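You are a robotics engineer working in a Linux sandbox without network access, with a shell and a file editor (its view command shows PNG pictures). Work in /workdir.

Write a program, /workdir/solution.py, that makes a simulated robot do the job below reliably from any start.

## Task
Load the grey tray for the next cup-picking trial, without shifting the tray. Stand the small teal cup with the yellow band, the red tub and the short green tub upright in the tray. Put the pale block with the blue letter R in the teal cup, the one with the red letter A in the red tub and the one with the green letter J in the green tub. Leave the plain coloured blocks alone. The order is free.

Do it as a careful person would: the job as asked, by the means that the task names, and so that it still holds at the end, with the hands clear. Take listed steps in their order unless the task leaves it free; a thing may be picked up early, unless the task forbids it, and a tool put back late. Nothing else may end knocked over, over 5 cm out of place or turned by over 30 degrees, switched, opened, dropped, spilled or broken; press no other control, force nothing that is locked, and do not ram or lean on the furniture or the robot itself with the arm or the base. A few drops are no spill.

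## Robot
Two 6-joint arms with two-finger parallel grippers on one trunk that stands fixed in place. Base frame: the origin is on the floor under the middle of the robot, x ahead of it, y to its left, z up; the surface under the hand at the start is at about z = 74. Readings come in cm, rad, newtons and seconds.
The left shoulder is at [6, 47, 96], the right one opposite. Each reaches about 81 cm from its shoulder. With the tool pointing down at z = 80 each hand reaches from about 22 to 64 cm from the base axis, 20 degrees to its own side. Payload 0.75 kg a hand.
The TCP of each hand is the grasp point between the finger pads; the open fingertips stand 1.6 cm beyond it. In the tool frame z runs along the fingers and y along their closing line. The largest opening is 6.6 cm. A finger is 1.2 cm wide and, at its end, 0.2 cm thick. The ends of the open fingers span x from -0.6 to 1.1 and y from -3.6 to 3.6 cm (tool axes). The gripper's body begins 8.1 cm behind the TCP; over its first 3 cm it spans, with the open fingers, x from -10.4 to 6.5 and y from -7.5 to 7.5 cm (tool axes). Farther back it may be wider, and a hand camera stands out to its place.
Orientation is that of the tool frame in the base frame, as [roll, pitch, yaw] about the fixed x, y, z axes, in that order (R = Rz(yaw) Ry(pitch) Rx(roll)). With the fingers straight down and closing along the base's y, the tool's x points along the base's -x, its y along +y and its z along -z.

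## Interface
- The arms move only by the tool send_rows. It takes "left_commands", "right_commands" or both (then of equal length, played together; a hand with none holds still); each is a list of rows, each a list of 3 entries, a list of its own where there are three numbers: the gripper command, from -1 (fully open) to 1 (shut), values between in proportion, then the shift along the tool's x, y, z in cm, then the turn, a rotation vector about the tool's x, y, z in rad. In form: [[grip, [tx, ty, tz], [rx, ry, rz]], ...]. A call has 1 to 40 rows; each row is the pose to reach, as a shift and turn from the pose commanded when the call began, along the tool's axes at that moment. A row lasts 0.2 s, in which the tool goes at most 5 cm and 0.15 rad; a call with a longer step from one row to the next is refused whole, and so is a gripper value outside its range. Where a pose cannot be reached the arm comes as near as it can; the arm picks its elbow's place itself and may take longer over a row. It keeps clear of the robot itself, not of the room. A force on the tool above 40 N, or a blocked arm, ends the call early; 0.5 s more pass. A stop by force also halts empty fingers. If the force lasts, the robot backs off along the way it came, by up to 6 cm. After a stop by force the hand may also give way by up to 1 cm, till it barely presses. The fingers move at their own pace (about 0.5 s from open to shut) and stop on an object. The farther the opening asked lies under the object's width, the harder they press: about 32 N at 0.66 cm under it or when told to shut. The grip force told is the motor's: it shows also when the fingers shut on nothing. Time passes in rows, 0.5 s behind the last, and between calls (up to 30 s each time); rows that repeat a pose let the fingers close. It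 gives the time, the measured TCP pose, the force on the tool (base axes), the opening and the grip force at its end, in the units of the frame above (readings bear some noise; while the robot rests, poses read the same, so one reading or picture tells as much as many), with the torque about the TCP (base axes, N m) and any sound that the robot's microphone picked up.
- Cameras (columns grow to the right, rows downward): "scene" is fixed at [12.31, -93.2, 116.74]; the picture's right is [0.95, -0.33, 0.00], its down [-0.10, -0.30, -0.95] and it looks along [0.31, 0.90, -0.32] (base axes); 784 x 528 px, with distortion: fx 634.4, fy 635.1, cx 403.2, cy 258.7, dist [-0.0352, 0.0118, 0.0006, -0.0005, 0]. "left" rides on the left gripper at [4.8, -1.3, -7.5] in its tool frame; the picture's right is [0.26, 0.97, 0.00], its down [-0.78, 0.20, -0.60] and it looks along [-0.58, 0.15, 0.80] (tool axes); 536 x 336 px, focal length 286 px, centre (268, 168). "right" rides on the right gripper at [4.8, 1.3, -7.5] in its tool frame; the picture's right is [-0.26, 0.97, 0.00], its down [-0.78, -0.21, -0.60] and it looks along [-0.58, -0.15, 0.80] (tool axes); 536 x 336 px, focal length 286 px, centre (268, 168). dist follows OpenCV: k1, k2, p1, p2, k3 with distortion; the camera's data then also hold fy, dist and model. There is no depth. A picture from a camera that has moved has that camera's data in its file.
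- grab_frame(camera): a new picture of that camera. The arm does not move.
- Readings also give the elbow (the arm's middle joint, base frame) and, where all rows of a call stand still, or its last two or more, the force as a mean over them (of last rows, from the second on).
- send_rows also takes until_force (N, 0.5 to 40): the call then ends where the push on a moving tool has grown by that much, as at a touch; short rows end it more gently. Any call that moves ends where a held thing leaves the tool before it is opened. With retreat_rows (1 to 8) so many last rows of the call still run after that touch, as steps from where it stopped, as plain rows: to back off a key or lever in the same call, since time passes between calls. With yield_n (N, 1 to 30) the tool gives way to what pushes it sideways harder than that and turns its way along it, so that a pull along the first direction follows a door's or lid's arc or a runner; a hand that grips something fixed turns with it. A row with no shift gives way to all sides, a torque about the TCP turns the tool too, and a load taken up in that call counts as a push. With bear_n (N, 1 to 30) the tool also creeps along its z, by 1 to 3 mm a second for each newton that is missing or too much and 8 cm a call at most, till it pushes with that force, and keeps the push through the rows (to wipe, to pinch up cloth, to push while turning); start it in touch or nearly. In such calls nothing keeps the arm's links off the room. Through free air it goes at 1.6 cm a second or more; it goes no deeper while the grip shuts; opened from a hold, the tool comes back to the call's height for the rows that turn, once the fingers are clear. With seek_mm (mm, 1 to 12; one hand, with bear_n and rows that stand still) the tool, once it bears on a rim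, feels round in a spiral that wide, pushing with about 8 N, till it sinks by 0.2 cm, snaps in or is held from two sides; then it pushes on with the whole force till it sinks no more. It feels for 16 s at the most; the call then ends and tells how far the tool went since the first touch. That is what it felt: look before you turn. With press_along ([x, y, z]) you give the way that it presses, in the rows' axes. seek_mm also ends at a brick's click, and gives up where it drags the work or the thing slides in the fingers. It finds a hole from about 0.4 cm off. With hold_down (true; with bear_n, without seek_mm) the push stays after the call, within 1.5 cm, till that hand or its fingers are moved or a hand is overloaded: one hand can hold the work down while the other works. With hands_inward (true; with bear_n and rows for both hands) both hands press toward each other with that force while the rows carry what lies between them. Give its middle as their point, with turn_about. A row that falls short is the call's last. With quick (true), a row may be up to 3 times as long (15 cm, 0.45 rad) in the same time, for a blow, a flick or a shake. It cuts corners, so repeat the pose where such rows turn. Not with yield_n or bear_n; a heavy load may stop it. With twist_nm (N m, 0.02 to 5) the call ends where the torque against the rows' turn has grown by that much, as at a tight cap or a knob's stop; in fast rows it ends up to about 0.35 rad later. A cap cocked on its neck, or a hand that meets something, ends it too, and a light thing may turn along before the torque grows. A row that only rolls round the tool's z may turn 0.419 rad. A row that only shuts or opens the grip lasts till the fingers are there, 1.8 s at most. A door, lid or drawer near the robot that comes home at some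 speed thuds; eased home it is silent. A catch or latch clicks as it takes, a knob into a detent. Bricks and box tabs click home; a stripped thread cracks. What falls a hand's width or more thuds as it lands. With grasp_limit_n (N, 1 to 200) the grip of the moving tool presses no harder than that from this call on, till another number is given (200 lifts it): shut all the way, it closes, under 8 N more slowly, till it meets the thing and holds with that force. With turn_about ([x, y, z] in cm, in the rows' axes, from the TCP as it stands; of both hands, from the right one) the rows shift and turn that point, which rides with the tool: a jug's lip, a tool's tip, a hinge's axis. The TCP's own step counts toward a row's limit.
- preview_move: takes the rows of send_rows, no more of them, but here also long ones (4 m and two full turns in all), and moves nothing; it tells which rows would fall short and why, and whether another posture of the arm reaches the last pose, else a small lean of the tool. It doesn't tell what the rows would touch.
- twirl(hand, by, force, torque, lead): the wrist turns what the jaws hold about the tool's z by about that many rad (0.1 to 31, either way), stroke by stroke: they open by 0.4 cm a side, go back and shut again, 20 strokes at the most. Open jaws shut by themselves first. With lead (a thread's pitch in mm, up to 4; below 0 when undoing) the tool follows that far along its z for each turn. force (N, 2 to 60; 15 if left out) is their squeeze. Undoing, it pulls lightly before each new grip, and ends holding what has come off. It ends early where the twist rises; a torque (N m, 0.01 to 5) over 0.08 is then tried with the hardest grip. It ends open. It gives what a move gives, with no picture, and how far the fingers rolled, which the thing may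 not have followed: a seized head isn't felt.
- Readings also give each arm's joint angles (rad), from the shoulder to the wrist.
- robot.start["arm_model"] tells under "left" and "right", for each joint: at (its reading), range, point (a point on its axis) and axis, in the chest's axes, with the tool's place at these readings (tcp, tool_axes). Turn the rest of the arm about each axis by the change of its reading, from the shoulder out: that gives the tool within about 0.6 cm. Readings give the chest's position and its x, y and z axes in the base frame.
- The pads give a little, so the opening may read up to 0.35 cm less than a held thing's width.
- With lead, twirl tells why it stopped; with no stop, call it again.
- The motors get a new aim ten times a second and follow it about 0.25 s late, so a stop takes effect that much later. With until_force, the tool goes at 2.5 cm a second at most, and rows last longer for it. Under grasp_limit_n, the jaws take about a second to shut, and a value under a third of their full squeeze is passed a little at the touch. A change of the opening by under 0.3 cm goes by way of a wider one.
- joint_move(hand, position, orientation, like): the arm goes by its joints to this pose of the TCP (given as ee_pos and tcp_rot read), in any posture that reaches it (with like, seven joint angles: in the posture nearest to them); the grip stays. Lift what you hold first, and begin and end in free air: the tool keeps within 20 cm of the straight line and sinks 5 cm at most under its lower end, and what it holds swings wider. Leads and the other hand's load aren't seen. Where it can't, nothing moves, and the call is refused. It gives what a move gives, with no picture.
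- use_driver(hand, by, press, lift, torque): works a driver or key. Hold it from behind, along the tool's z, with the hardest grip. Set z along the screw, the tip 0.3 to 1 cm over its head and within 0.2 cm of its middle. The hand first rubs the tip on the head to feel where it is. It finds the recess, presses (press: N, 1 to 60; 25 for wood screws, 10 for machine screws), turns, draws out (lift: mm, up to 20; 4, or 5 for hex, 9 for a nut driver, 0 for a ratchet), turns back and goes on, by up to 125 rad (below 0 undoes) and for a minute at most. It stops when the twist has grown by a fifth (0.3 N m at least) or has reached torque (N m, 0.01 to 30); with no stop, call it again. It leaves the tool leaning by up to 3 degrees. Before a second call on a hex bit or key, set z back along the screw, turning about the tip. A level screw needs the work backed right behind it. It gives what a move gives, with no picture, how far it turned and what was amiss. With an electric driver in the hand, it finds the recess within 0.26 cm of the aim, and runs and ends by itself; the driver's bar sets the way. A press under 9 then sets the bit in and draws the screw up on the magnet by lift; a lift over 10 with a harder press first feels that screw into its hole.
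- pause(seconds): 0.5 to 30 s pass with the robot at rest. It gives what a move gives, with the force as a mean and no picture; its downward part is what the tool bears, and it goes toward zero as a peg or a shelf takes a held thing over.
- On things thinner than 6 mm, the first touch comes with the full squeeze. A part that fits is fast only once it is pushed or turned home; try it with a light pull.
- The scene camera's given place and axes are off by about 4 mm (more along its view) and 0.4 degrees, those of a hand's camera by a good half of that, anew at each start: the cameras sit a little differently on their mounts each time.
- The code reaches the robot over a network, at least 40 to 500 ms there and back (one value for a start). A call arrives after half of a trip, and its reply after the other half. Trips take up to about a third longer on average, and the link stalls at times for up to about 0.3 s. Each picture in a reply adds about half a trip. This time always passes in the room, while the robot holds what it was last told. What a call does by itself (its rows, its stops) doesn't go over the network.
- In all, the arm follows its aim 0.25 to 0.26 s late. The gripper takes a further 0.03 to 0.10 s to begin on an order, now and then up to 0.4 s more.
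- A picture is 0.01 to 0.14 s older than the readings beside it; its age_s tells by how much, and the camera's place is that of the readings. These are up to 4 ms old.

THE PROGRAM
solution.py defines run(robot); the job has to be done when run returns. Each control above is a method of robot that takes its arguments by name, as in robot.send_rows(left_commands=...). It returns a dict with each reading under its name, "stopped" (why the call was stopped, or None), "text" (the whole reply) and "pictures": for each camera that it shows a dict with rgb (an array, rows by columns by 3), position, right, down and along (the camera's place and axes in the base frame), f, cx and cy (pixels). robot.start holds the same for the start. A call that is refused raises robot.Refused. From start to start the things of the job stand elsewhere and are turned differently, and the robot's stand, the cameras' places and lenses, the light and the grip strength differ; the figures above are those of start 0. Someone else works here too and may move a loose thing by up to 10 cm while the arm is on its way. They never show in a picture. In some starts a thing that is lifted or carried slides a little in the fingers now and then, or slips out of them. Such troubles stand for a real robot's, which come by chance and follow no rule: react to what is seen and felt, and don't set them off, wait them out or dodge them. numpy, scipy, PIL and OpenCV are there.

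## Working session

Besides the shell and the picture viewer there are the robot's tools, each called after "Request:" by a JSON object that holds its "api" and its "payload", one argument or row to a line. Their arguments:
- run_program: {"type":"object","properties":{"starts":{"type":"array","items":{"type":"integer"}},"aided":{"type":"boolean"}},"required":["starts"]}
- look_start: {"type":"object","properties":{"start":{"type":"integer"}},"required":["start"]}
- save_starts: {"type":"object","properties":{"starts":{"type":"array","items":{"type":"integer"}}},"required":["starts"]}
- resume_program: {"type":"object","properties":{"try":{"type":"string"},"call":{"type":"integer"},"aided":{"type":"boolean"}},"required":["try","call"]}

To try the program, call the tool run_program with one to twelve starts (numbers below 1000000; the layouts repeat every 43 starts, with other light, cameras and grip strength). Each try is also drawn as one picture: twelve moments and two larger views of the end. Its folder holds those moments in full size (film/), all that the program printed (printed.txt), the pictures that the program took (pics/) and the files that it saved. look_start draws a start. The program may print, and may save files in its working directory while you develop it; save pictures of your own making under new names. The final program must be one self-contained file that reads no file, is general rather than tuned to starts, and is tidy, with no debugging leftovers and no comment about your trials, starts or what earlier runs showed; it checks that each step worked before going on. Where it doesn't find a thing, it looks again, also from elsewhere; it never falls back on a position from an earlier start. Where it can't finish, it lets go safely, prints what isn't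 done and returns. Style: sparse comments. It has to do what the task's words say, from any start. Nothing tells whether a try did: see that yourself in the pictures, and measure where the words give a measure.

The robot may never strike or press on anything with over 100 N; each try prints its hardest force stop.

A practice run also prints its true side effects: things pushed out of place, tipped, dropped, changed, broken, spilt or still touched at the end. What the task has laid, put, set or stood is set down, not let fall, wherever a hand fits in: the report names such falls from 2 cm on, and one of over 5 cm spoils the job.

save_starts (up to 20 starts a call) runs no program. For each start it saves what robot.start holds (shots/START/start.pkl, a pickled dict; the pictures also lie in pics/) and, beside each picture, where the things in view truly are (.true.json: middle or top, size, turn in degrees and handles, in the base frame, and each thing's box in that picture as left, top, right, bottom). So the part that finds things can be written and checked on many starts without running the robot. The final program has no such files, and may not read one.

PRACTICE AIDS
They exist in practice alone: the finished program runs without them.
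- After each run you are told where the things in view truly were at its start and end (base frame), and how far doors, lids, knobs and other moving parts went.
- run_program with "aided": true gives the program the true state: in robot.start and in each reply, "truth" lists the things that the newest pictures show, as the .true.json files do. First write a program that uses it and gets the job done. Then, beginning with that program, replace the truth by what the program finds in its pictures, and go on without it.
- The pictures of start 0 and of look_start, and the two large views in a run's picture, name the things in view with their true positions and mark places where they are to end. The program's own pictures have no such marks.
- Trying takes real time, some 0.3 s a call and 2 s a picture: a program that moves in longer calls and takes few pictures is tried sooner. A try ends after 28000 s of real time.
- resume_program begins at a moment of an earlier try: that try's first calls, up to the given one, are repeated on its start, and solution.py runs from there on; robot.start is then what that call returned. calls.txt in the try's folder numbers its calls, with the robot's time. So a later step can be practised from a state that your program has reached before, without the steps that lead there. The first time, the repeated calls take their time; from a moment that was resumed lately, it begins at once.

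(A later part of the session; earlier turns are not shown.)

```bash
cd /workdir; wc solution.py src/*.py; cat src/a_head.py src/b_arm.py
```

```text
  1123   6371  52917 solution.py
    71    322   2197 src/a_head.py
   165    995   8084 src/b_arm.py
   141    892   7179 src/c_view.py
   177   1197   9012 src/d_things.py
    92    522   4531 src/e_table.py
   157    972   8049 src/f_plan.py
   320   1471  13865 src/g_job.py
  2246  12742 105834 total
"""Stand three cups in the grey tray, each with its letter block inside. Lengths in cm, angles in rad."""
from collections import namedtuple
from functools import cached_property
from itertools import product

import cv2
import numpy as np
from scipy import ndimage
from scipy.optimize import least_squares
from scipy.spatial.distance import cdist
from scipy.spatial.transform import Rotation

TABLE = 74.0
LOOK_Z, TRAVEL_Z = 86.0, 87.5
PLATFORM = 18.0, 83.0  # front edge and top of what the arms stand on
EASY = 3.0  # the cost up to which a move is made without weighing others
MAX_GAP = 6.6
UP = np.array([0.0, 0, 1, 0, 0, 0])
WORK_AREA = np.array([[14.0, -62.0], [76.0, 42.0]])
WOOD = np.array([200.0, 168.0, 112.0])
DOWN = np.diag([-1.0, 1.0, -1.0])


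class Trouble(Exception):
    """A step did not go as planned."""


def rot(axis, angle):
    """Rotation matrices about axis 0, 1 or 2."""
    angle = np.asarray(angle, float)
    i, j = (axis + 1) % 3, (axis + 2) % 3
    R = np.zeros(angle.shape + (3, 3))
    R[..., axis, axis] = 1
    R[..., i, i] = R[..., j, j] = np.cos(angle)
    R[..., j, i], R[..., i, j] = np.sin(angle), -np.sin(angle)
    return R


def wrap(angle):
    return (angle + np.pi) % (2 * np.pi) - np.pi


def frame(pose):
    """Place and axes of the tool for poses (x, y, z, heading, lean, side lean)."""
    pose = np.asarray(pose, float)
    return pose[..., :3], rot(2, pose[..., 3]) @ rot(1, -pose[..., 4]) @ rot(0, pose[..., 5]) @ DOWN


def ramp(value, low, high):
    return np.clip((value - low) / (high - low), 0, 1)


def apart(first, second):
    return np.linalg.norm(first[..., :2] - second[..., :2], axis=-1)


def grid(*axes):
    return np.stack(np.meshgrid(*axes, indexing="ij"), -1).reshape(-1, len(axes)).astype(float)


def ring(radius, z, count):
    turn = np.arange(count) * 2 * np.pi / count
    return np.stack([radius * np.cos(turn), radius * np.sin(turn), np.full(count, z)], -1)


def outline(half_x, half_y, z, count, span=1.0):
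    """Points on the four sides of a rectangle."""
    along = np.linspace(-span, span, count)
    return np.r_[grid([-half_x, half_x], along * half_y, [z]), grid(along * half_x, [-half_y, half_y], [z])]


class Arm:
    """One arm: kinematics, the errors of its readings, and moves that allow for sag and friction."""

    PLAY = np.array([0.002, 0.015, 0.006, 0.002, 0.0025, 0.004])
    LOW = np.array([-2.9, -1.4, 0.33, -2.6, 0.2, -2.85])
    HIGH = np.array([2.9, 1.38, 2.8, 2.6, 2.08, 2.85])

    def __init__(self, robot, name):
        self.robot, self.name, self.side = robot, name, 1 if name == "left" else -1
        model = robot.start["arm_model"][name]
        points = np.array([model["point"][k] for k in (1, 3, 5)] + [model["tcp"]])
        self.shoulder = points[0] + robot.start["chest position"]
        self.links = np.linalg.norm(np.diff(points, axis=0), axis=1)
        self.errors = np.zeros(15)
        self.balance = np.ones(3)
        self.play = np.zeros(6)
        self.opening = MAX_GAP
        self.failed_poses = []
        self.read(robot.start)
        p, R = self.forward(self.joints)
        eye, axes = camera_frame(robot.start["pictures"][name])
        self.mount = R.T @ (eye - p), R.T @ axes

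    def forward(self, q):
        upper, fore, hand = self.links
        swing, elbow = rot(2, q[..., 0]), rot(1, q[..., 1] + q[..., 2])
        wrist = upper * (swing @ rot(1, q[..., 1]))[..., 2] + fore * (swing @ elbow)[..., 2]
        R = swing @ elbow @ rot(2, q[..., 3]) @ rot(1, q[..., 4]) @ rot(2, q[..., 5])
        return self.shoulder + wrist + hand * R[..., 2], R

    def inverse(self, p, R, least_bend=0.0):
        upper, fore, hand = self.links
        w = p - hand * R[..., 2] - self.shoulder
        swing = np.arctan2(w[..., 1], w[..., 0])
        bend = np.arccos(np.clip(((w * w).sum(-1) - upper ** 2 - fore ** 2) / (2 * upper * fore), -1, 1))
        bend = np.maximum(bend, least_bend)
        lift = np.arctan2(np.hypot(w[..., 0], w[..., 1]), w[..., 2])
        lift = lift - np.arctan2(fore * np.sin(bend), upper + fore * np.cos(bend))
        M = rot(1, -lift - bend) @ rot(2, -swing) @ R
        return np.stack([swing, lift, bend, np.arctan2(M[..., 1, 2], M[..., 0, 2]),
                         np.arccos(np.clip(M[..., 2, 2], -1, 1)), np.arctan2(M[..., 2, 1], -M[..., 2, 0])], -1)

    def tool(self, q):
        """Where the tool truly is at these joint readings."""
        p, R = self.forward(q + self.errors[:6])
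        return p + self.errors[6:9], R

    def camera(self, q):
        p, R = self.tool(q)
        twist = Rotation.from_rotvec(self.errors[12:]).as_matrix()
        return p + R @ (self.mount[0] + self.errors[9:12]), R @ twist @ self.mount[1]

    def joints_for(self, poses):
        p, R = frame(poses)
        return self.inverse(p - self.errors[6:9], R, self.LOW[2] - 0.03) - self.errors[:6]

    def strain(self, poses):
        """A cost that grows near failed poses and toward the limits of joints and body, and is endless beyond them."""
        q = self.joints_for(poses)
        room = np.minimum(q - self.LOW, self.HIGH - q).min(-1)
        cost = 3 * ramp(room, 0.35, 0) ** 2 + 0.1 * q[..., 5] ** 2 + ramp(poses[..., 0], 22, 18)
        for failed in self.failed_poses:
            off = poses - failed
            cost += 6 * ((np.linalg.norm(off[..., :3], axis=-1) < 4) & (np.hypot(wrap(off[..., 3]), 4 * off[..., 4]) < 0.5))
        return np.where((room > 0) & (poses[..., 0] > 17) & (np.abs(poses[..., 1]) < 62), cost, np.inf)

    def bearing(self, xy):
        return np.arctan2(xy[..., 1] - self.shoulder[1], xy[..., 0] - self.shoulder[0])

    def unwound(self, poses):
        """The same poses, each heading counted from the way the arm points."""
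        poses = np.array(poses, float)
        bearing = self.bearing(poses)
        poses[..., 3] = bearing + wrap(poses[..., 3] - bearing)
        return poses

    @property
    def pose(self):
        p, R = self.tool(self.joints)
        heading, pitch, side = Rotation.from_matrix(R @ DOWN).as_euler("ZYX")
        return self.unwound([*p, heading, -pitch, side])

    def read(self, reply):
        R = Rotation.from_euler("xyz", reply[self.name + "_tcp_rot"]).as_matrix()
        self.joints = self.inverse(np.array(reply[self.name + "_ee_pos"], float), R)
        self.gap = reply[self.name + "_finger_gap"]

    @staticmethod
    def sag(q):
        upper, fore = np.sin(q[..., 1]), np.sin(q[..., 1] + q[..., 2])
        lag = np.zeros(q.shape)
        lag[..., 1], lag[..., 2] = -0.020 * upper - 0.0125 * fore, -0.0073 * fore
        return lag

    def send(self, path, **options):
        """Play joint readings as rows, each joint led by its sag and by the play of its friction."""
        play, last, aims = self.play, self.joints, []
        for q in path:
            play = np.clip(play + 6 * (q - last), -self.PLAY, self.PLAY)
            aims.append(q + self.sag(q) + play)
            last = q
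        p0, R0 = self.forward(self.joints + self.sag(self.joints) + self.play)
        p, R = self.forward(np.array(aims))
        turns = Rotation.from_matrix(R0.T @ R).as_rotvec()
        grip = float(np.clip(1 - 2 * self.opening / MAX_GAP, -1, 1))
        rows = [[grip, shift.tolist(), turn.tolist()] for shift, turn in zip((p - p0) @ R0, turns)]
        reply = self.robot.send_rows(**{self.name + "_commands": rows}, **options)
        self.read(reply)
        self.play = np.clip(aims[-1] - self.joints - self.sag(self.joints), -self.PLAY, self.PLAY)
        if reply["stopped"] and "measured one" in reply["stopped"]:
            self.play = -self.sag(self.joints)
        return reply["stopped"]

    def move(self, *poses, speed=3.5, retries=0):
        """Go through the poses in straight lines, at a speed in cm a row. Friction alone can stop it: hence retries."""
        knots = np.array([self.pose] + [self.unwound(pose) for pose in poses])
        steps = np.diff(knots, axis=0)
        rows = np.maximum(np.linalg.norm(steps[:, :3], axis=1) / speed, np.linalg.norm(steps[:, 3:], axis=1) / 0.11)
        marks = np.r_[0, np.cumsum(rows + 1e-6)]
        count = int(np.ceil(marks[-1])) + 2
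        pace = np.minimum(np.minimum(np.arange(1, count + 1), np.arange(count, 0, -1)), 3.0)
        along = np.cumsum(pace) / pace.sum() * marks[-1]
        path = self.joints_for(np.stack([np.interp(along, marks, knot) for knot in knots.T], -1))
        path = np.r_[path, path[-1:]]
        while len(path):
            stopped = self.send(path[:30])
            if not stopped:
                path = path[30:]
            elif "force" in stopped and retries:
                retries -= 1
                path = path[np.linalg.norm(path - self.joints, axis=1).argmin():]
            else:
                raise self.fail(knots[-1], f"the {self.name} hand was stopped: {stopped}")

    def fail(self, pose, why):
        self.failed_poses.append(pose)
        return Trouble(why)

    def settle(self, pose, tolerance=0.15, tries=3, limit=0.7):
        """Work off what sag and friction have left over, and make sure that the hand has arrived."""
        miss = np.linalg.norm((self.pose - pose)[:3])
        for _ in range(tries):
            if not tolerance < miss < 2:
                break
            stopped = self.send([self.joints_for(pose)] * 2)
            miss = np.inf if stopped else np.linalg.norm((self.pose - pose)[:3])
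        if miss > limit:
            raise self.fail(pose, f"the {self.name} hand does not get to where it should")

    def grip(self, opening, rows=3):
        self.opening = opening
        self.send([self.joints] * rows)

    def approach(self, pose, speed):
        """Go level to above the pose, then straight down."""
        self.move(pose + UP * max(self.pose[2] - pose[2], 0), pose, speed=speed, retries=int(speed > 1))

    def travel(self, pose):
        """Go to the pose with the fingertips above everything on the table."""
        here, height = self.pose, min(max(self.pose[2], pose[2], TRAVEL_Z), TRAVEL_Z + 2)
        rise, sink = here + UP * max(height - here[2], 0), pose + UP * max(height - pose[2], 0)
        near = np.linalg.norm((here - pose)[:2]) < 6 and here[2] > LOOK_Z - 1
        self.move(*([pose] if near else [rise, sink, pose]), retries=3)
```

```bash
cd /workdir; cat src/g_job.py
```

```text
SURVEY = {
    "left": [(25, 5, 104, -0.3, -0.2, -0.2), (29, 21, 105, -0.3, -0.4, 0), (36, 26, 96, 0.4, -0.2, 0.2),
             (39, 12, 101, -0.5, -0.2, -0.2), (45, 13, 94, -0.6, 0.1, 0), (39, 6, 99, -2.4, -0.3, 0.2),
             (35, 26, 101, -1.8, -0.3, 0.1)],
    "right": [(30, -42, 105, 0.1, -0.4, 0.1), (47, -35, 101, -0.3, -0.3, 0), (37, -29, 95, -0.5, -0.2, 0),
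              (31, -17, 105, 0.3, -0.4, 0.2), (51, -28, 96, 0.8, 0, -0.1), (45, -18, 101, 2.4, -0.3, -0.1),
              (25, -46, 103, 1.5, -0.3, 0)],
}
MAX_STEPS, MAX_SURVEYS = 30, 5
# Where a thing lies in the tool's axes when it is looked at.
CLOSE, STEEP, WIDE, HIGH = np.array([[-3.0, 0, 8.5], [-0.5, 0, 9.5], [-8, 0, 20], [-12, 0, 25]])


class Job:
    def __init__(self, robot):
        self.robot = robot
        self.arms = [Arm(robot, "left"), Arm(robot, "right")]
        self.table = Table()
        self.planner = Planner(self.arms, self.table)
        self.hold = None
        self.calibrated = self.charted = False
        self.surveys = 0

    def park(self, arm):
        home = np.array([28, 44 * arm.side, 104, 0, 0, 0], float)
        if np.linalg.norm((arm.pose - home)[:3]) > 3:
            arm.travel(home)

    def use(self, arm):
        self.park(self.arms[arm is self.arms[0]])

    def tour(self, arm):
        """Views of one arm's side of the table, from slightly different poses in each round."""
        self.use(arm)
        arm.opening = MAX_GAP
        for pose in SURVEY[arm.name]:
            arm.travel(pose + (self.surveys - 1) * np.array([0, arm.side, -1, 0.15, 0.02, 0]))
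            yield View(arm)

    def survey(self):
        self.surveys += 1
        views = [view for arm in self.arms for view in self.tour(arm)]
        self.calibrated = self.calibrated or calibrate(self.arms, views)
        if not self.calibrated and self.surveys == 1:
            raise Trouble("the views do not fit together")
        self.table.chart(views)
        self.charted = True

    def view(self, arm):
        """A view with what the hand holds gauged and then masked out."""
        view, hold = View(arm), self.hold
        if hold:
            hold.gauge(view)
            view.hide(hold.place[:3] + hold.thing.corners() @ hold.axes.T)
        return view

    def look(self, arm, wanted):
        return self.table.observe(self.view(arm), wanted, self.hold and self.hold.thing)

    def face(self, arm, place, heading, lean, offset):
        pose = vantage(arm, place, heading, lean, offset)
        if pose is not None:
            self.use(arm)
            arm.opening = MAX_GAP
            arm.travel(pose)
        return pose is not None

    def look_from(self, arm, thing, heading, lean, offset):
        return self.face(arm, thing.place, heading, lean, offset) and self.look(arm, thing)

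    def nearer(self, place):
        return min(self.arms, key=lambda arm: apart(place, arm.shoulder))

    def find_again(self, thing, arm=None):
        """Look for a thing from above its last place, from several sides."""
        first, second = arm or self.nearer(thing.place), self.nearer(thing.place)
        for arm, turn in ((first, 0), (second, 1.0), (second, -1.0)):
            if self.look_from(arm, thing, arm.bearing(thing.place) + turn, -0.15, WIDE):
                return True
        thing.place, self.charted = None, False
        return False

    def check_tray(self, arm):
        """Make sure that the tray and the cups in it stand where they were."""
        tray = self.table.tray
        for turn in (0, 0.8):
            if self.face(arm, tray.place, arm.bearing(tray.place) + turn * arm.side, -0.15, HIGH):
                view = View(arm)
                place, fit = tray.search([view], lambda places: TABLE, tray.place, 12.5)
                self.table.observe(view)
                if fit > 0.7 * tray.SURE and apart(place, tray.place) < 1.5 and abs(np.sin(place[3] - tray.place[3])) < 0.1:
                    return
        self.charted = False
        raise Trouble("the tray is not where it was")

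    def pick(self, hold):
        arm, thing, planned = hold.arm, hold.thing, hold.thing.place
        seen = self.look_from(arm, thing, hold.pick, hold.lean, CLOSE)
        for rise, speed in ((thing.bite + 1.5, 2.5), (0, 1.0)):
            if not seen:
                self.find_again(thing, arm)
            if not seen or apart(thing.place, planned) > 1.2:
                raise Trouble(f"the {thing.name} is not where it was")
            headings = hold.headings()
            pose = hold.poses(thing.place, headings[np.abs(wrap(headings - hold.pick)).argmin()])
            arm.opening = hold.grip.opening
            arm.approach(pose + rise * UP, speed)
            if rise:
                seen = self.look(arm, thing)
        arm.settle(pose, 0.2, limit=0.6)
        arm.grip(0, 2)
        if not thing.GAPS[0] < arm.gap < thing.GAPS[1]:
            arm.grip(hold.grip.opening)
            raise arm.fail(pose, f"the fingers missed the {thing.name}")
        p, R = frame(arm.pose)
        hold.offset[::2] = ((thing.place[:3] - p) @ R)[::2]
        self.hold = hold

    def carry(self, goal, heading, hover):
        """Take the held thing to above the goal, as low as what stands on the way allows."""
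        hold, posts = self.hold, self.table.posts(self.hold.thing)
        arm, thing, start = hold.arm, hold.thing, hold.place
        way = goal[:2] - start[:2]
        t = np.linspace(0, 1, int(np.linalg.norm(way)) + 4)
        headings = start[3] + t * (arm.unwound(hold.poses(goal, heading))[3] - start[3])
        routes = []
        for bow in (0, 4, -4, 8, -8):
            xy = start[:2] + t[:, None] * way + bow * np.sin(np.pi * t)[:, None] * [-way[1], way[0]] / (np.linalg.norm(way) + 1)
            xy[1:-1, 0] = np.maximum(xy[1:-1, 0], PLATFORM[0] + 5.5)
            over = cdist(xy, posts[:, :2]) - posts[:, 3] < thing.RADIUS + 1.5
            z = np.maximum((over * posts[:, 2]).max(1), TABLE + 3.5) + thing.height + 1.5
            if xy[-1, 0] < PLATFORM[0] + thing.RADIUS + 1 and hold.cup:
                z[-1] = PLATFORM[1] + thing.height + 1.5
            hand = in_base(hold.poses(np.c_[xy, z], headings), hand_points(arm.gap))
            z += np.maximum(1.2 - clearance(hand, posts), 0) * 2.5
            z[-1] = max(z[-1], goal[2] + hover)
            z = (z - 0.8 * cdist(xy, xy)).max(1)
            poses = hold.poses(np.c_[xy, z], headings)
            routes.append((z.mean() + 0.15 * abs(bow) + np.minimum(arm.strain(poses), 30).mean(), poses))
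        poses = min(routes, key=lambda route: route[0])[1]
        arm.move(poses[0], speed=1.5, retries=1)
        self.check_hold()
        arm.settle(poses[0], 0.6, 1, limit=2)
        arm.move(*poses[1:], speed=2.5, retries=2)
        self.check_hold()

    def check_hold(self):
        if self.hold.arm.gap < self.hold.thing.GAPS[0]:
            raise Trouble(f"the {self.hold.thing.name} slipped out")

    def withdraw(self):
        hold, self.hold = self.hold, None
        hold.arm.move(hold.arm.pose + (hold.thing.bite + 2.5) * UP, speed=1.2, retries=1)

    def set_down(self, goal, heading):
        """Stand the held thing on the goal."""
        hold, arm, thing = self.hold, self.hold.arm, self.hold.thing
        try:
            self.carry(goal, heading, 3.0)
            self.look(arm, None)
            if not len(self.planner.spots(thing, goal[None, :2], 0.5)):
                raise Trouble(f"the spot for the {thing.name} is taken")
            pose = hold.poses(goal, heading)
            arm.move(pose + 1.5 * UP, speed=1.5)
            arm.settle(pose + 1.5 * UP, 0.4, 1, limit=0.9)
            arm.move(pose - 0.2 * UP, speed=0.5)
        except Trouble:
            self.table.shun(goal)
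            raise
        thing.place = np.r_[goal[:3], heading - hold.grip.skew]
        arm.grip(arm.gap + 1.6)
        self.withdraw()
        if not self.look_from(arm, thing, heading, max(hold.lean - 0.15, 0), CLOSE):
            self.find_again(thing, arm)

    def aim(self, hold):
        """Bring the block next to its cup's mouth, where it does not hide the rim, and locate the cup from there."""
        arm, block, cup = hold.arm, hold.thing, hold.cup
        for _ in range(3):
            planned = cup.place
            cost, _, hold.put = hold.best(cup.mouth()[None], HEADINGS, self.table.posts(block, cup), 3.8)
            if not np.isfinite(cost) or arm.gap > 3.7:
                break
            self.carry(cup.mouth()[:3] - 4 * arm.side * rot(2, hold.put)[:, 1], hold.put, block.height + 1.5)
            if not self.look(arm, cup):
                break
            if apart(cup.place, planned) < 1.5:
                return hold.poses(cup.mouth(), hold.put)
        raise Trouble(f"the {block.name} could not be brought over the {cup.name}")

    def drop_in(self, hold):
        """Lower the held block into its cup as far as the fingers fit, and let go."""
        arm, block, cup = hold.arm, hold.thing, hold.cup
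        pose = self.aim(hold)
        above = pose + (block.height + 0.8) * UP
        arm.approach(above, 1.5)
        arm.settle(above)
        arm.move(pose, speed=0.8)
        arm.settle(pose, 0.3, 1)
        self.check_hold()
        _, fit = cup.refine([self.view(arm)], cup.place)
        if fit < 0.15:
            raise Trouble(f"the {cup.name} is not where it was")
        self.release_inside(arm, block)
        block.inside = True
        self.withdraw()
        if not self.look_from(arm, cup, hold.put, -0.15, STEEP):
            self.find_again(cup, arm)

    def release_inside(self, arm, block):
        """The fingers narrow again before they leave the cup, or they could lift it from within."""
        for attempt in range(3):
            arm.grip(arm.gap + 0.45)
            if attempt:
                arm.move(arm.pose + 0.6 * UP, speed=0.5)
            arm.grip(2.4)
            if arm.gap < block.GAPS[0]:
                return
        arm.grip(0)
        raise Trouble(f"the {block.name} did not drop")

    def recover(self):
        """After trouble: put back what is still held, raise the hand, and see where the things are."""
        hold = self.hold
        if hold and hold.arm.gap >= hold.thing.GAPS[0]:
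            self.set_down(*self.planner.way_back(hold))
        elif hold:
            hold.thing.place = np.r_[hold.place[:2], hold.thing.place[2:]]
        lost, self.hold = self.hold, None
        for arm in self.arms:
            if arm.pose[2] < LOOK_Z - 1:
                arm.move(arm.pose + (LOOK_Z - arm.pose[2]) * UP, speed=1.5, retries=1)
        for thing in (lost and lost.thing, hold and hold.cup):
            if thing and thing.place is not None:
                self.find_again(thing, hold.arm)

    def unfinished(self):
        return [cup for cup in self.table.cups if not (self.table.in_tray(cup) and cup.block.inside)]

    def step(self):
        plans = []
        for cup in self.unfinished():
            if cup.place is not None and (cup.block.inside or cup.block.place is not None):
                plans.append(self.planner.next_move(cup))
                if plans[-1][0] < EASY:
                    break
        cost, hold = min(plans, key=lambda plan: plan[0], default=(np.inf, None))
        if not np.isfinite(cost):
            self.charted = False
            raise Trouble("nothing that is left to do is in sight and in reach")
        if self.table.tray.contains(hold.goal) and not hold.cup:
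            self.check_tray(hold.arm)
        self.pick(hold)
        if hold.cup:
            self.drop_in(hold)
        else:
            hold.thing.relays += 1
            self.set_down(hold.goal, hold.put)

    def inspect(self):
        """A last look at the tray and into each cup."""
        self.check_tray(self.nearer(self.table.tray.place))
        for cup in self.table.cups:
            arm = self.nearer(cup.place)
            if not self.look_from(arm, cup, arm.bearing(cup.place), -0.15, STEEP):
                self.find_again(cup)

    def work(self):
        for _ in range(MAX_STEPS):
            try:
                self.recover()
                if not self.charted:
                    if self.surveys == MAX_SURVEYS:
                        return
                    self.survey()
                if self.unfinished():
                    self.step()
                else:
                    self.inspect()
                    if not self.unfinished():
                        return
            except (Trouble, self.robot.Refused) as trouble:
                print("Trying again:", trouble)

    def let_go(self):
        """Lower what is still held until it rests, and open the hand."""
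        if self.hold:
            arm = self.hold.arm
            while self.hold.place[2] - self.hold.thing.height > TABLE:
                lower = arm.pose - UP
                arm.move(lower, speed=0.5)
                if arm.pose[2] - lower[2] > 0.7:
                    break
            self.hold.thing.place = None
            arm.grip(arm.gap + 1.6)
            self.withdraw()

    def finish(self):
        for action in (self.recover, self.let_go, lambda: self.park(self.arms[0]), lambda: self.park(self.arms[1])):
            try:
                action()
            except (Trouble, self.robot.Refused) as trouble:
                print("While clearing the hands:", trouble)
        for cup in self.unfinished():
            if not self.table.in_tray(cup):
                print(f"Not done: the {cup.name} does not stand in the tray.")
            if not cup.block.inside:
                print(f"Not done: the {cup.block.name} is not in the {cup.name}.")
        if not self.unfinished():
            print("Done: the three cups stand in the tray, each with its block.")


def run(robot):
    job = Job(robot)
    try:
        job.work()
    finally:
        job.finish()
```

```bash
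cd /workdir; cat src/c_view.py src/d_things.py
```

```text
def camera_frame(picture):
    u, _, vt = np.linalg.svd(np.array([picture[k] for k in ("right", "down", "along")], float).T)
    return np.array(picture["position"], float), u @ vt


class View:
    """A new picture of an arm's camera, with its pose and a mask of what the hand leaves clear."""

    FINGER = np.array([(x, y, z) for z, xs, ys in ((1.6, (-0.1, 0.7), (0, 0.3)), (-3.8, (-2.6, 1.8), (0.7, 3.2)),
                                                   (-6, (-2.6, 2.6), (0.6, 2.7))) for x in xs for y in ys])

    def __init__(self, arm, picture=None):
        self.arm, self.gap = arm, arm.gap
        self.picture = picture or arm.robot.grab_frame(camera=arm.name)["pictures"][arm.name]
        self.rgb = np.asarray(self.picture["rgb"])
        eye, axes = camera_frame(self.picture)
        R = axes @ arm.mount[1].T
        self.joints = arm.inverse(eye - R @ arm.mount[0], R)
        self.place()

    def place(self):
        self.eye, self.axes = self.arm.camera(self.joints)

    def project(self, points):
        c = ((points - self.eye) @ self.axes).astype(np.float32)
        scale = self.picture["f"] / np.maximum(c[..., 2], 0.3)
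        return c[..., 0] * scale + (self.picture["cx"] - 0.5), c[..., 1] * scale + (self.picture["cy"] - 0.5)

    def sample(self, image, points):
        return cv2.remap(image, *self.project(points), cv2.INTER_LINEAR)

    def hide(self, corners):
        """Mask the convex body with these corners."""
        outline = cv2.convexHull(np.stack(self.project(corners), -1).astype(np.int32))
        cv2.fillConvexPoly(self.maps[3], outline, 0)
        cv2.polylines(self.maps[3], [outline], True, 0, 9)

    @cached_property
    def maps(self):
        """Red less green, green less blue, log whiteness, and the mask."""
        r, g, b = cv2.split(cv2.GaussianBlur(self.rgb * self.arm.balance, (0, 0), 0.5).astype(np.float32))
        total = r + g + b + 10
        self.maps = [(r - g) / total, (g - b) / total, np.log(np.minimum(np.minimum(r, g), b) + 20), np.ones_like(r)]
        p, R = self.arm.tool(self.joints)
        for side in (-1, 1):
            self.hide(p + (self.FINGER + [0, self.gap / 2, 0]) * [1, side, 1] @ R.T)
        return self.maps

    def colours(self, points):
        """The maps at these points; the mask comes as a weight that fades with distance."""
        pixels = self.project(points)
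        u, w, white, clear = (cv2.remap(image, *pixels, cv2.INTER_LINEAR) for image in self.maps)
        return u, w, white, clear * 900 / (600 + ((points - self.eye) ** 2).sum(-1))


def plane(xs, ys, z):
    x, y = np.meshgrid(xs, ys, indexing="ij")
    return np.stack([x, y, np.full(x.shape, z)], -1)


def rough_wood(rgb):
    smooth = cv2.GaussianBlur(rgb.astype(np.float32), (0, 0), 1.5) + 3
    a, b = np.log(smooth[..., 0] / smooth[..., 1]), np.log(smooth[..., 1] / smooth[..., 2])
    wood = (a > 0.03) & (a < 0.45) & (b > 0.15) & (b < 0.85) & (smooth[..., 1] > 60)
    if wood.sum() < 500:
        return wood
    return ((abs(a - np.median(a[wood])) < 0.13) & (abs(b - np.median(b[wood])) < 0.22)
            & (smooth[..., 1] > 0.55 * np.median(smooth[..., 1][wood])))


def grain(view, scale=11, half=28):
    """Features of the wood grain, found in a view from above: rays, places and descriptors."""
    middle = view.eye + view.axes[:, 2] * (TABLE - view.eye[2]) / view.axes[2, 2]
    ticks = np.arange(-half, half, 1 / scale)
    points = plane(middle[0] + ticks, middle[1] + ticks, TABLE)
    wood = cv2.morphologyEx(rough_wood(view.rgb).astype(np.uint8), cv2.MORPH_CLOSE, np.ones((3, 3)))
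    wood = view.sample(cv2.erode(wood, np.ones((9, 9)), borderValue=0), points)
    wood[np.linalg.norm(points - view.eye, axis=-1) > 58] = 0
    grey = view.sample(view.rgb.astype(np.float32) @ np.float32([0.2, 0.4, 0.4]), points) * wood
    mean = cv2.GaussianBlur(grey, (0, 0), 9) / (cv2.GaussianBlur(wood.astype(np.float32), (0, 0), 9) + 1e-3)
    detail = np.clip(128 + 700.0 * wood * (grey / (mean + 1) - 1), 0, 255).astype(np.uint8)
    sift = cv2.SIFT_create(1500, contrastThreshold=0.015, edgeThreshold=25)
    keys, descriptors = sift.detectAndCompute(detail, cv2.erode(wood, np.ones((5, 5))))
    if len(keys) < 20:
        return None
    places = middle[:2] - half + (np.array([key.pt[::-1] for key in keys]) - 0.25) / scale
    rays = (np.c_[places, np.full(len(places), TABLE)] - view.eye) @ view.axes
    return rays / rays[:, 2:], places, descriptors / np.linalg.norm(descriptors, axis=1, keepdims=True)


def match(first, second, gate):
    """Pairs of rays that show the same spots of grain."""
    unlike = np.where(cdist(first[1], second[1]) < gate, 1 - first[2] @ second[2].T, 1.0)
    two = np.partition(unlike, 1, axis=1)
    i = np.flatnonzero(two[:, 0] < 0.66 * two[:, 1])
    j = unlike[i].argmin(1)
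    if len(i) < 12:
        return None
    _, fits = cv2.findHomography(first[1][i], second[1][j], cv2.RANSAC, 0.15)
    keep = np.random.default_rng(0).permutation(np.flatnonzero(fits))[:60]
    return (first[0][i[keep]], second[0][j[keep]]) if len(keep) >= 12 else None


def calibrate(arms, views):
    """Fit the arms' reading errors so that the table's grain falls together in all views. Returns whether it does."""
    spread = np.r_[0.02, 0.008, 0.008, 0.06, 0.06, 0.06, [0.3] * 3, [0.25] * 3, [0.005] * 3]
    ties = np.zeros(len(views))
    for gate in (11, 3):
        features = [grain(view) for view in views]
        pairs = [(i, j, match(features[i], features[j], gate))
                 for i in range(len(views)) for j in range(i) if features[i] and features[j]]
        pairs = [(i, j, rays) for i, j, rays in pairs if rays]
        if not pairs:
            break
        index = np.concatenate([np.tile([i, j], (len(rays[0]), 1)) for i, j, rays in pairs])
        rays = np.concatenate([np.stack(rays, 1) for _, _, rays in pairs])

        def misfit(x):
            for arm, errors in zip(arms, x.reshape(len(arms), -1)):
                arm.errors = errors * spread
            for view in views:
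                view.place()
            eyes = np.array([view.eye for view in views])[index]
            ways = np.einsum("nkij,nkj->nki", np.array([view.axes for view in views])[index], rays)
            depth = (TABLE - eyes[..., 2:]) / ways[..., 2:]
            spots = (eyes + ways * depth)[..., :2]
            return (spots[:, 0] - spots[:, 1]) * 280 / np.linalg.norm(depth, axis=1)

        x = np.concatenate([arm.errors / spread for arm in arms])
        for tolerance in (30, 8, 3, 1.5, 1, 1, 1):
            miss = misfit(x)
            weight = 0.3 / (1 + (miss * miss).sum(1, keepdims=True) / tolerance ** 2)
            x = least_squares(lambda y: np.r_[(misfit(y) * weight).ravel(), y], x, method="lm", max_nfev=70).x
        good = np.linalg.norm(misfit(x), axis=1) < 1.5
        ties = np.bincount(index[good].ravel(), minlength=len(views))
    for arm in arms:
        wood = np.concatenate([view.rgb[rough_wood(view.rgb)] for view in views if view.arm is arm])
        arm.balance = WOOD / np.median(wood, axis=0)
    return min(np.median([count for count, view in zip(ties, views) if view.arm is arm]) for arm in arms) > 60


PAINT = {
    "red": lambda u, w: ramp(u - 0.8 * w, 0.05, 0.15),
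    "green": lambda u, w: ramp(0.6 * w - u, 0.05, 0.12) * ramp(w, 0.05, 0.1) * ramp(u, 0.035, 0.01),
    "teal": lambda u, w: ramp(-u - 0.8 * np.abs(w), -0.02, 0.05) * ramp(-u, 0.02, 0.06),
    "grey": lambda u, w: ramp(np.hypot(u, w + 0.01), 0.065, 0.035),
    "cream": lambda u, w: ramp(w, 0.1, 0.075) * ramp(w, 0.015, 0.035) * ramp(np.abs(u - 0.5 * w), 0.06, 0.03),
    "wood": lambda u, w: ramp(w, 0.04, 0.07) * ramp(w, 0.24, 0.2) * ramp(np.abs(u - 0.6 * w), 0.075, 0.05),
}
INK = {"red": lambda u, w: u - 0.6 * np.abs(w), "green": lambda u, w: 0.6 * w - u, "blue": lambda u, w: 0.05 - w - 0.2 * u}
HEADINGS = np.arange(20) * np.pi / 10
Grip = namedtuple("Grip", "lean side skew opening cost")


class Thing:
    """A thing of the job. Its place is the middle of its top face: x, y, z and turn."""

    def __init__(self, name, colour, height):
        self.name, self.colour, self.height = name, colour, height
        self.place, self.relays = None, 0

    def fit(self, views, p, R, rough=False):
        """How well the views show the thing in each pose, from 0 to 1."""
        def body(points):
            return p[:, None] + points @ np.swapaxes(R, -1, -2)

        sums = sum(np.array([[(sign * weight).mean(-1), weight.mean(-1)]
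                             for sign, weight in self.signs(view, body, rough)]) for view in views)
        return np.prod(sums[:, 0] / (sums[:, 1] + self.DOUBT), axis=0)

    def fit_upright(self, views, places, rough=False):
        parts = np.array_split(places, len(places) // 2000 + 1)
        return np.concatenate([self.fit(views, part[:, :3], rot(2, part[:, 3]), rough) for part in parts])

    def search(self, views, floor, around=None, radius=0.0):
        """The best upright place in the views, on the whole table or around a spot, and its fit."""
        low, high = (WORK_AREA[0], WORK_AREA[1]) if around is None else (around[:2] - radius, around[:2] + radius)
        places = grid(*(np.arange(a, b + 0.01, self.STEP) for a, b in zip(low, high)), [0], self.ROUGH_TURNS)
        places[:, 2] = floor(places) + self.height
        hints, found = self.fit_upright(views, places, rough=True), []
        while len(found) < self.GUESSES and hints.max() > 0.02:
            best = places[hints.argmax()]
            hints[np.linalg.norm(places[:, :2] - best[:2], axis=1) < 2] = 0
            found.append(self.refine(views, best))
        return max(found, key=lambda pair: pair[1], default=(None, 0.0))

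    def refine(self, views, place):
        for step, count, turns in self.STAGES:
            shifts = step * np.arange(-count, count + 1)
            places = place + grid(shifts, shifts, [0], turns)
            fits = self.fit_upright(views, places)
            place = places[fits.argmax()]
        return place, fits.max()

    def share_seen(self, view, place):
        corners = self.corners()
        return (view.colours(self.body(corners[corners[:, 2] == 0], place)[None])[3] > 0.05).mean()

    def body(self, points, place=None):
        place = self.place if place is None else place
        return place[:3] + points @ rot(2, place[3]).T


class Cup(Thing):
    SURE, DOUBT, STEP, GUESSES, ROUGH_TURNS = 0.3, 0.03, 0.8, 3, [0]
    STAGES = (0.13, 8, [0]), (0.035, 4, [0])
    RADIUS, GAPS = 3.3, (0.08, 1.5)
    GRIPS = [Grip(lean, side, 0, 3.0, 2 * lean ** 2) for lean in (0, 0.2, 0.35, 0.5, 0.65) for side in (3.2, -3.2)]

    def __init__(self, name, colour, height, block):
        super().__init__(name, colour, height)
        self.block, self.bite = block, min(2.1, height - 4.25)
        self.dip = min(1.2, height - 4.8)  # how far the fingertips go in with the block between them

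    def posts(self):
        return np.array([[*self.place[:3], self.RADIUS]])

    def corners(self):
        return np.r_[ring(self.RADIUS, 0, 12), ring(self.RADIUS, -self.height, 12)]

    def headings(self):
        return HEADINGS

    def mouth(self):
        """The place of the block as the fingers let go of it."""
        return self.place - [0, 0, self.dip - self.block.bite, 0]

    def shows_block(self, view):
        """Whether a block lies in the cup, which is plain grey inside; None where the view does not tell."""
        top = self.body(np.concatenate([ring(r, 3.9 - self.height, int(r * 14)) for r in (0.4, 0.9, 1.4, 1.9)]))
        mouth = top + (view.eye - top) * (self.place[2] - top[:, 2:]) / (view.eye[2] - top[:, 2:])
        u, w, _, weight = view.colours(mouth[None])
        seen = (weight > 0.3) & (apart(mouth, self.place) < 2.7)
        if seen.mean() < 0.45:
            return None
        mottled = np.hypot(u[seen].std(), w[seen].std()) > 0.013
        pale = np.maximum(PAINT["cream"](u, w), PAINT["wood"](u, w))[seen].mean() > 0.012
        return bool(pale) if pale == mottled and (pale or seen.mean() > 0.6) else None

    def signs(self, view, body, rough):
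        """Paint inside and outside the lip, grey further in, and the white ridge of the rim."""
        count = 12 if rough else 32
        middle, lip = body(np.zeros((1, 3))), body(ring(1, 0, count))
        sight = view.eye - middle
        facing = (((lip - middle) * sight).sum(-1) - self.RADIUS) / np.linalg.norm(sight, axis=-1)
        near, far = np.maximum(facing, 0), np.maximum(-facing, 0)
        band, wall, inside = (view.colours(body(ring(r, z, count))) for r, z in ((3.1, -0.55), (3.3, -0.6), (3.1, -1.7)))
        paint = PAINT[self.colour]
        yield np.c_[paint(*band[:2]), paint(*wall[:2])], 4 * np.c_[band[3] * far, wall[3] * near / 2]
        yield PAINT["grey"](*inside[:2]), 4 * inside[3] * far
        if not rough:
            inner, rim, outer = (view.colours(body(ring(r, 0, count))) for r in (2.98, 3.23, 3.48))
            yield ramp(rim[2] - (inner[2] + outer[2] + np.maximum(inner[2], outer[2])) / 3, -0.1, 0.4), rim[3]


class Block(Thing):
    SURE, DOUBT, STEP, GUESSES, ROUGH_TURNS = 0.24, 0.07, 0.5, 5, [0]
    STAGES = (0.18, 5, np.arange(9) * np.pi / 18), (0.07, 2, np.arange(-2, 3) * 0.05), (0.025, 2, np.arange(-2, 3) * 0.015)
    RADIUS, GAPS = 2.4, (2.9, 5.0)
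    GRIPS = [Grip(lean, 0, skew, 4.7 + 1.6 * skew, 6 * abs(lean) + 5 * skew)
             for lean in (0, 0.15, -0.15, 0.3, -0.3, 0.5, -0.5) for skew in (0, np.pi / 4)]

    def __init__(self, name, colour):
        super().__init__(name, colour, 3.4)
        self.bite, self.inside = 1.7, False

    def posts(self):
        return np.c_[self.body(grid([-0.9, 0.9], [-0.9, 0.9], [0])), [0.9] * 4]

    def corners(self):
        return grid([-1.7, 1.7], [-1.7, 1.7], [0, -self.height])

    def headings(self):
        return self.place[3] + np.arange(4) * np.pi / 2

    def signs(self, view, body, rough):
        """A frame of ink round a pale field with a mark in the same ink."""
        ink = INK[self.colour]
        u, w, _, weight = view.colours(body(np.r_[ring(0.3, 0, 4), ring(0.65, 0, 7)]))
        yield np.minimum(3 * ramp(ink(u, w), 0.015, 0.08).mean(-1, keepdims=True), 1), weight
        u, w, white, weight = view.colours(body(ring(1.05, 0, 12) if rough else outline(1.08, 1.08, 0, 5, 0.9)))
        yield ramp(w, 0.115, 0.08) * ramp(np.hypot(u - 0.02, w - 0.05), 0.14, 0.07), weight
        if rough:
            yield ramp(white - view.colours(body(ring(1.7, 0, 12)))[2], 0, 0.25), weight
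        else:
            line, beyond = (view.colours(body(outline(half, half, 0, 5, 1 / half))) for half in (1.37, 1.68))
            yield ramp(ink(*line[:2]) - np.maximum(ink(u, w), ink(*beyond[:2])), -0.01, 0.07) ** 0.7, line[3]
            yield np.tanh(np.maximum(white - line[2], 0) * 3), line[3]


class Tray(Thing):
    HALF = np.array([15.0, 12.0])
    SURE, DOUBT, STEP, GUESSES, ROUGH_TURNS = 0.45, 0.06, 2.5, 2, np.arange(12) * np.pi / 12
    STAGES = (0.6, 3, np.arange(-3, 4) * 0.05), (0.2, 3, np.arange(-3, 4) * 0.015)

    def posts(self):
        rim = self.body(outline(*(self.HALF - 0.6), 0, 25))
        return np.c_[rim, np.full(len(rim), 0.7)]

    def slots(self, rows=2):
        """Spots for cups. In two rows they leave room for each other."""
        return self.body(grid(np.linspace(-8.5, 8.5, 2 * rows - 1), np.linspace(-5.5, 5.5, rows), [0]))[:, :2]

    def contains(self, places, margin=0.0):
        inside = (places[..., :2] - self.place[:2]) @ rot(2, self.place[3])[:2, :2]
        return (np.abs(inside) < self.HALF - margin).all(-1)

    def signs(self, view, body, rough):
        """Grey just inside the rim and wood just outside."""
        count = 5 if rough else 12
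        for margin in (2.0,) if rough else (1.3, 0.35):
            inner, outer = (body(outline(*(self.HALF + m), 0, count, 0.8)) for m in (-margin, margin))
            facing = ((outer - inner) * (view.eye - outer)).sum(-1) > 0
            outer[..., 2] -= self.height * facing
            inner, outer = view.colours(inner), view.colours(outer)
            yield PAINT["grey"](*inner[:2]) * PAINT["wood"](*outer[:2]), np.minimum(inner[3], outer[3])
```

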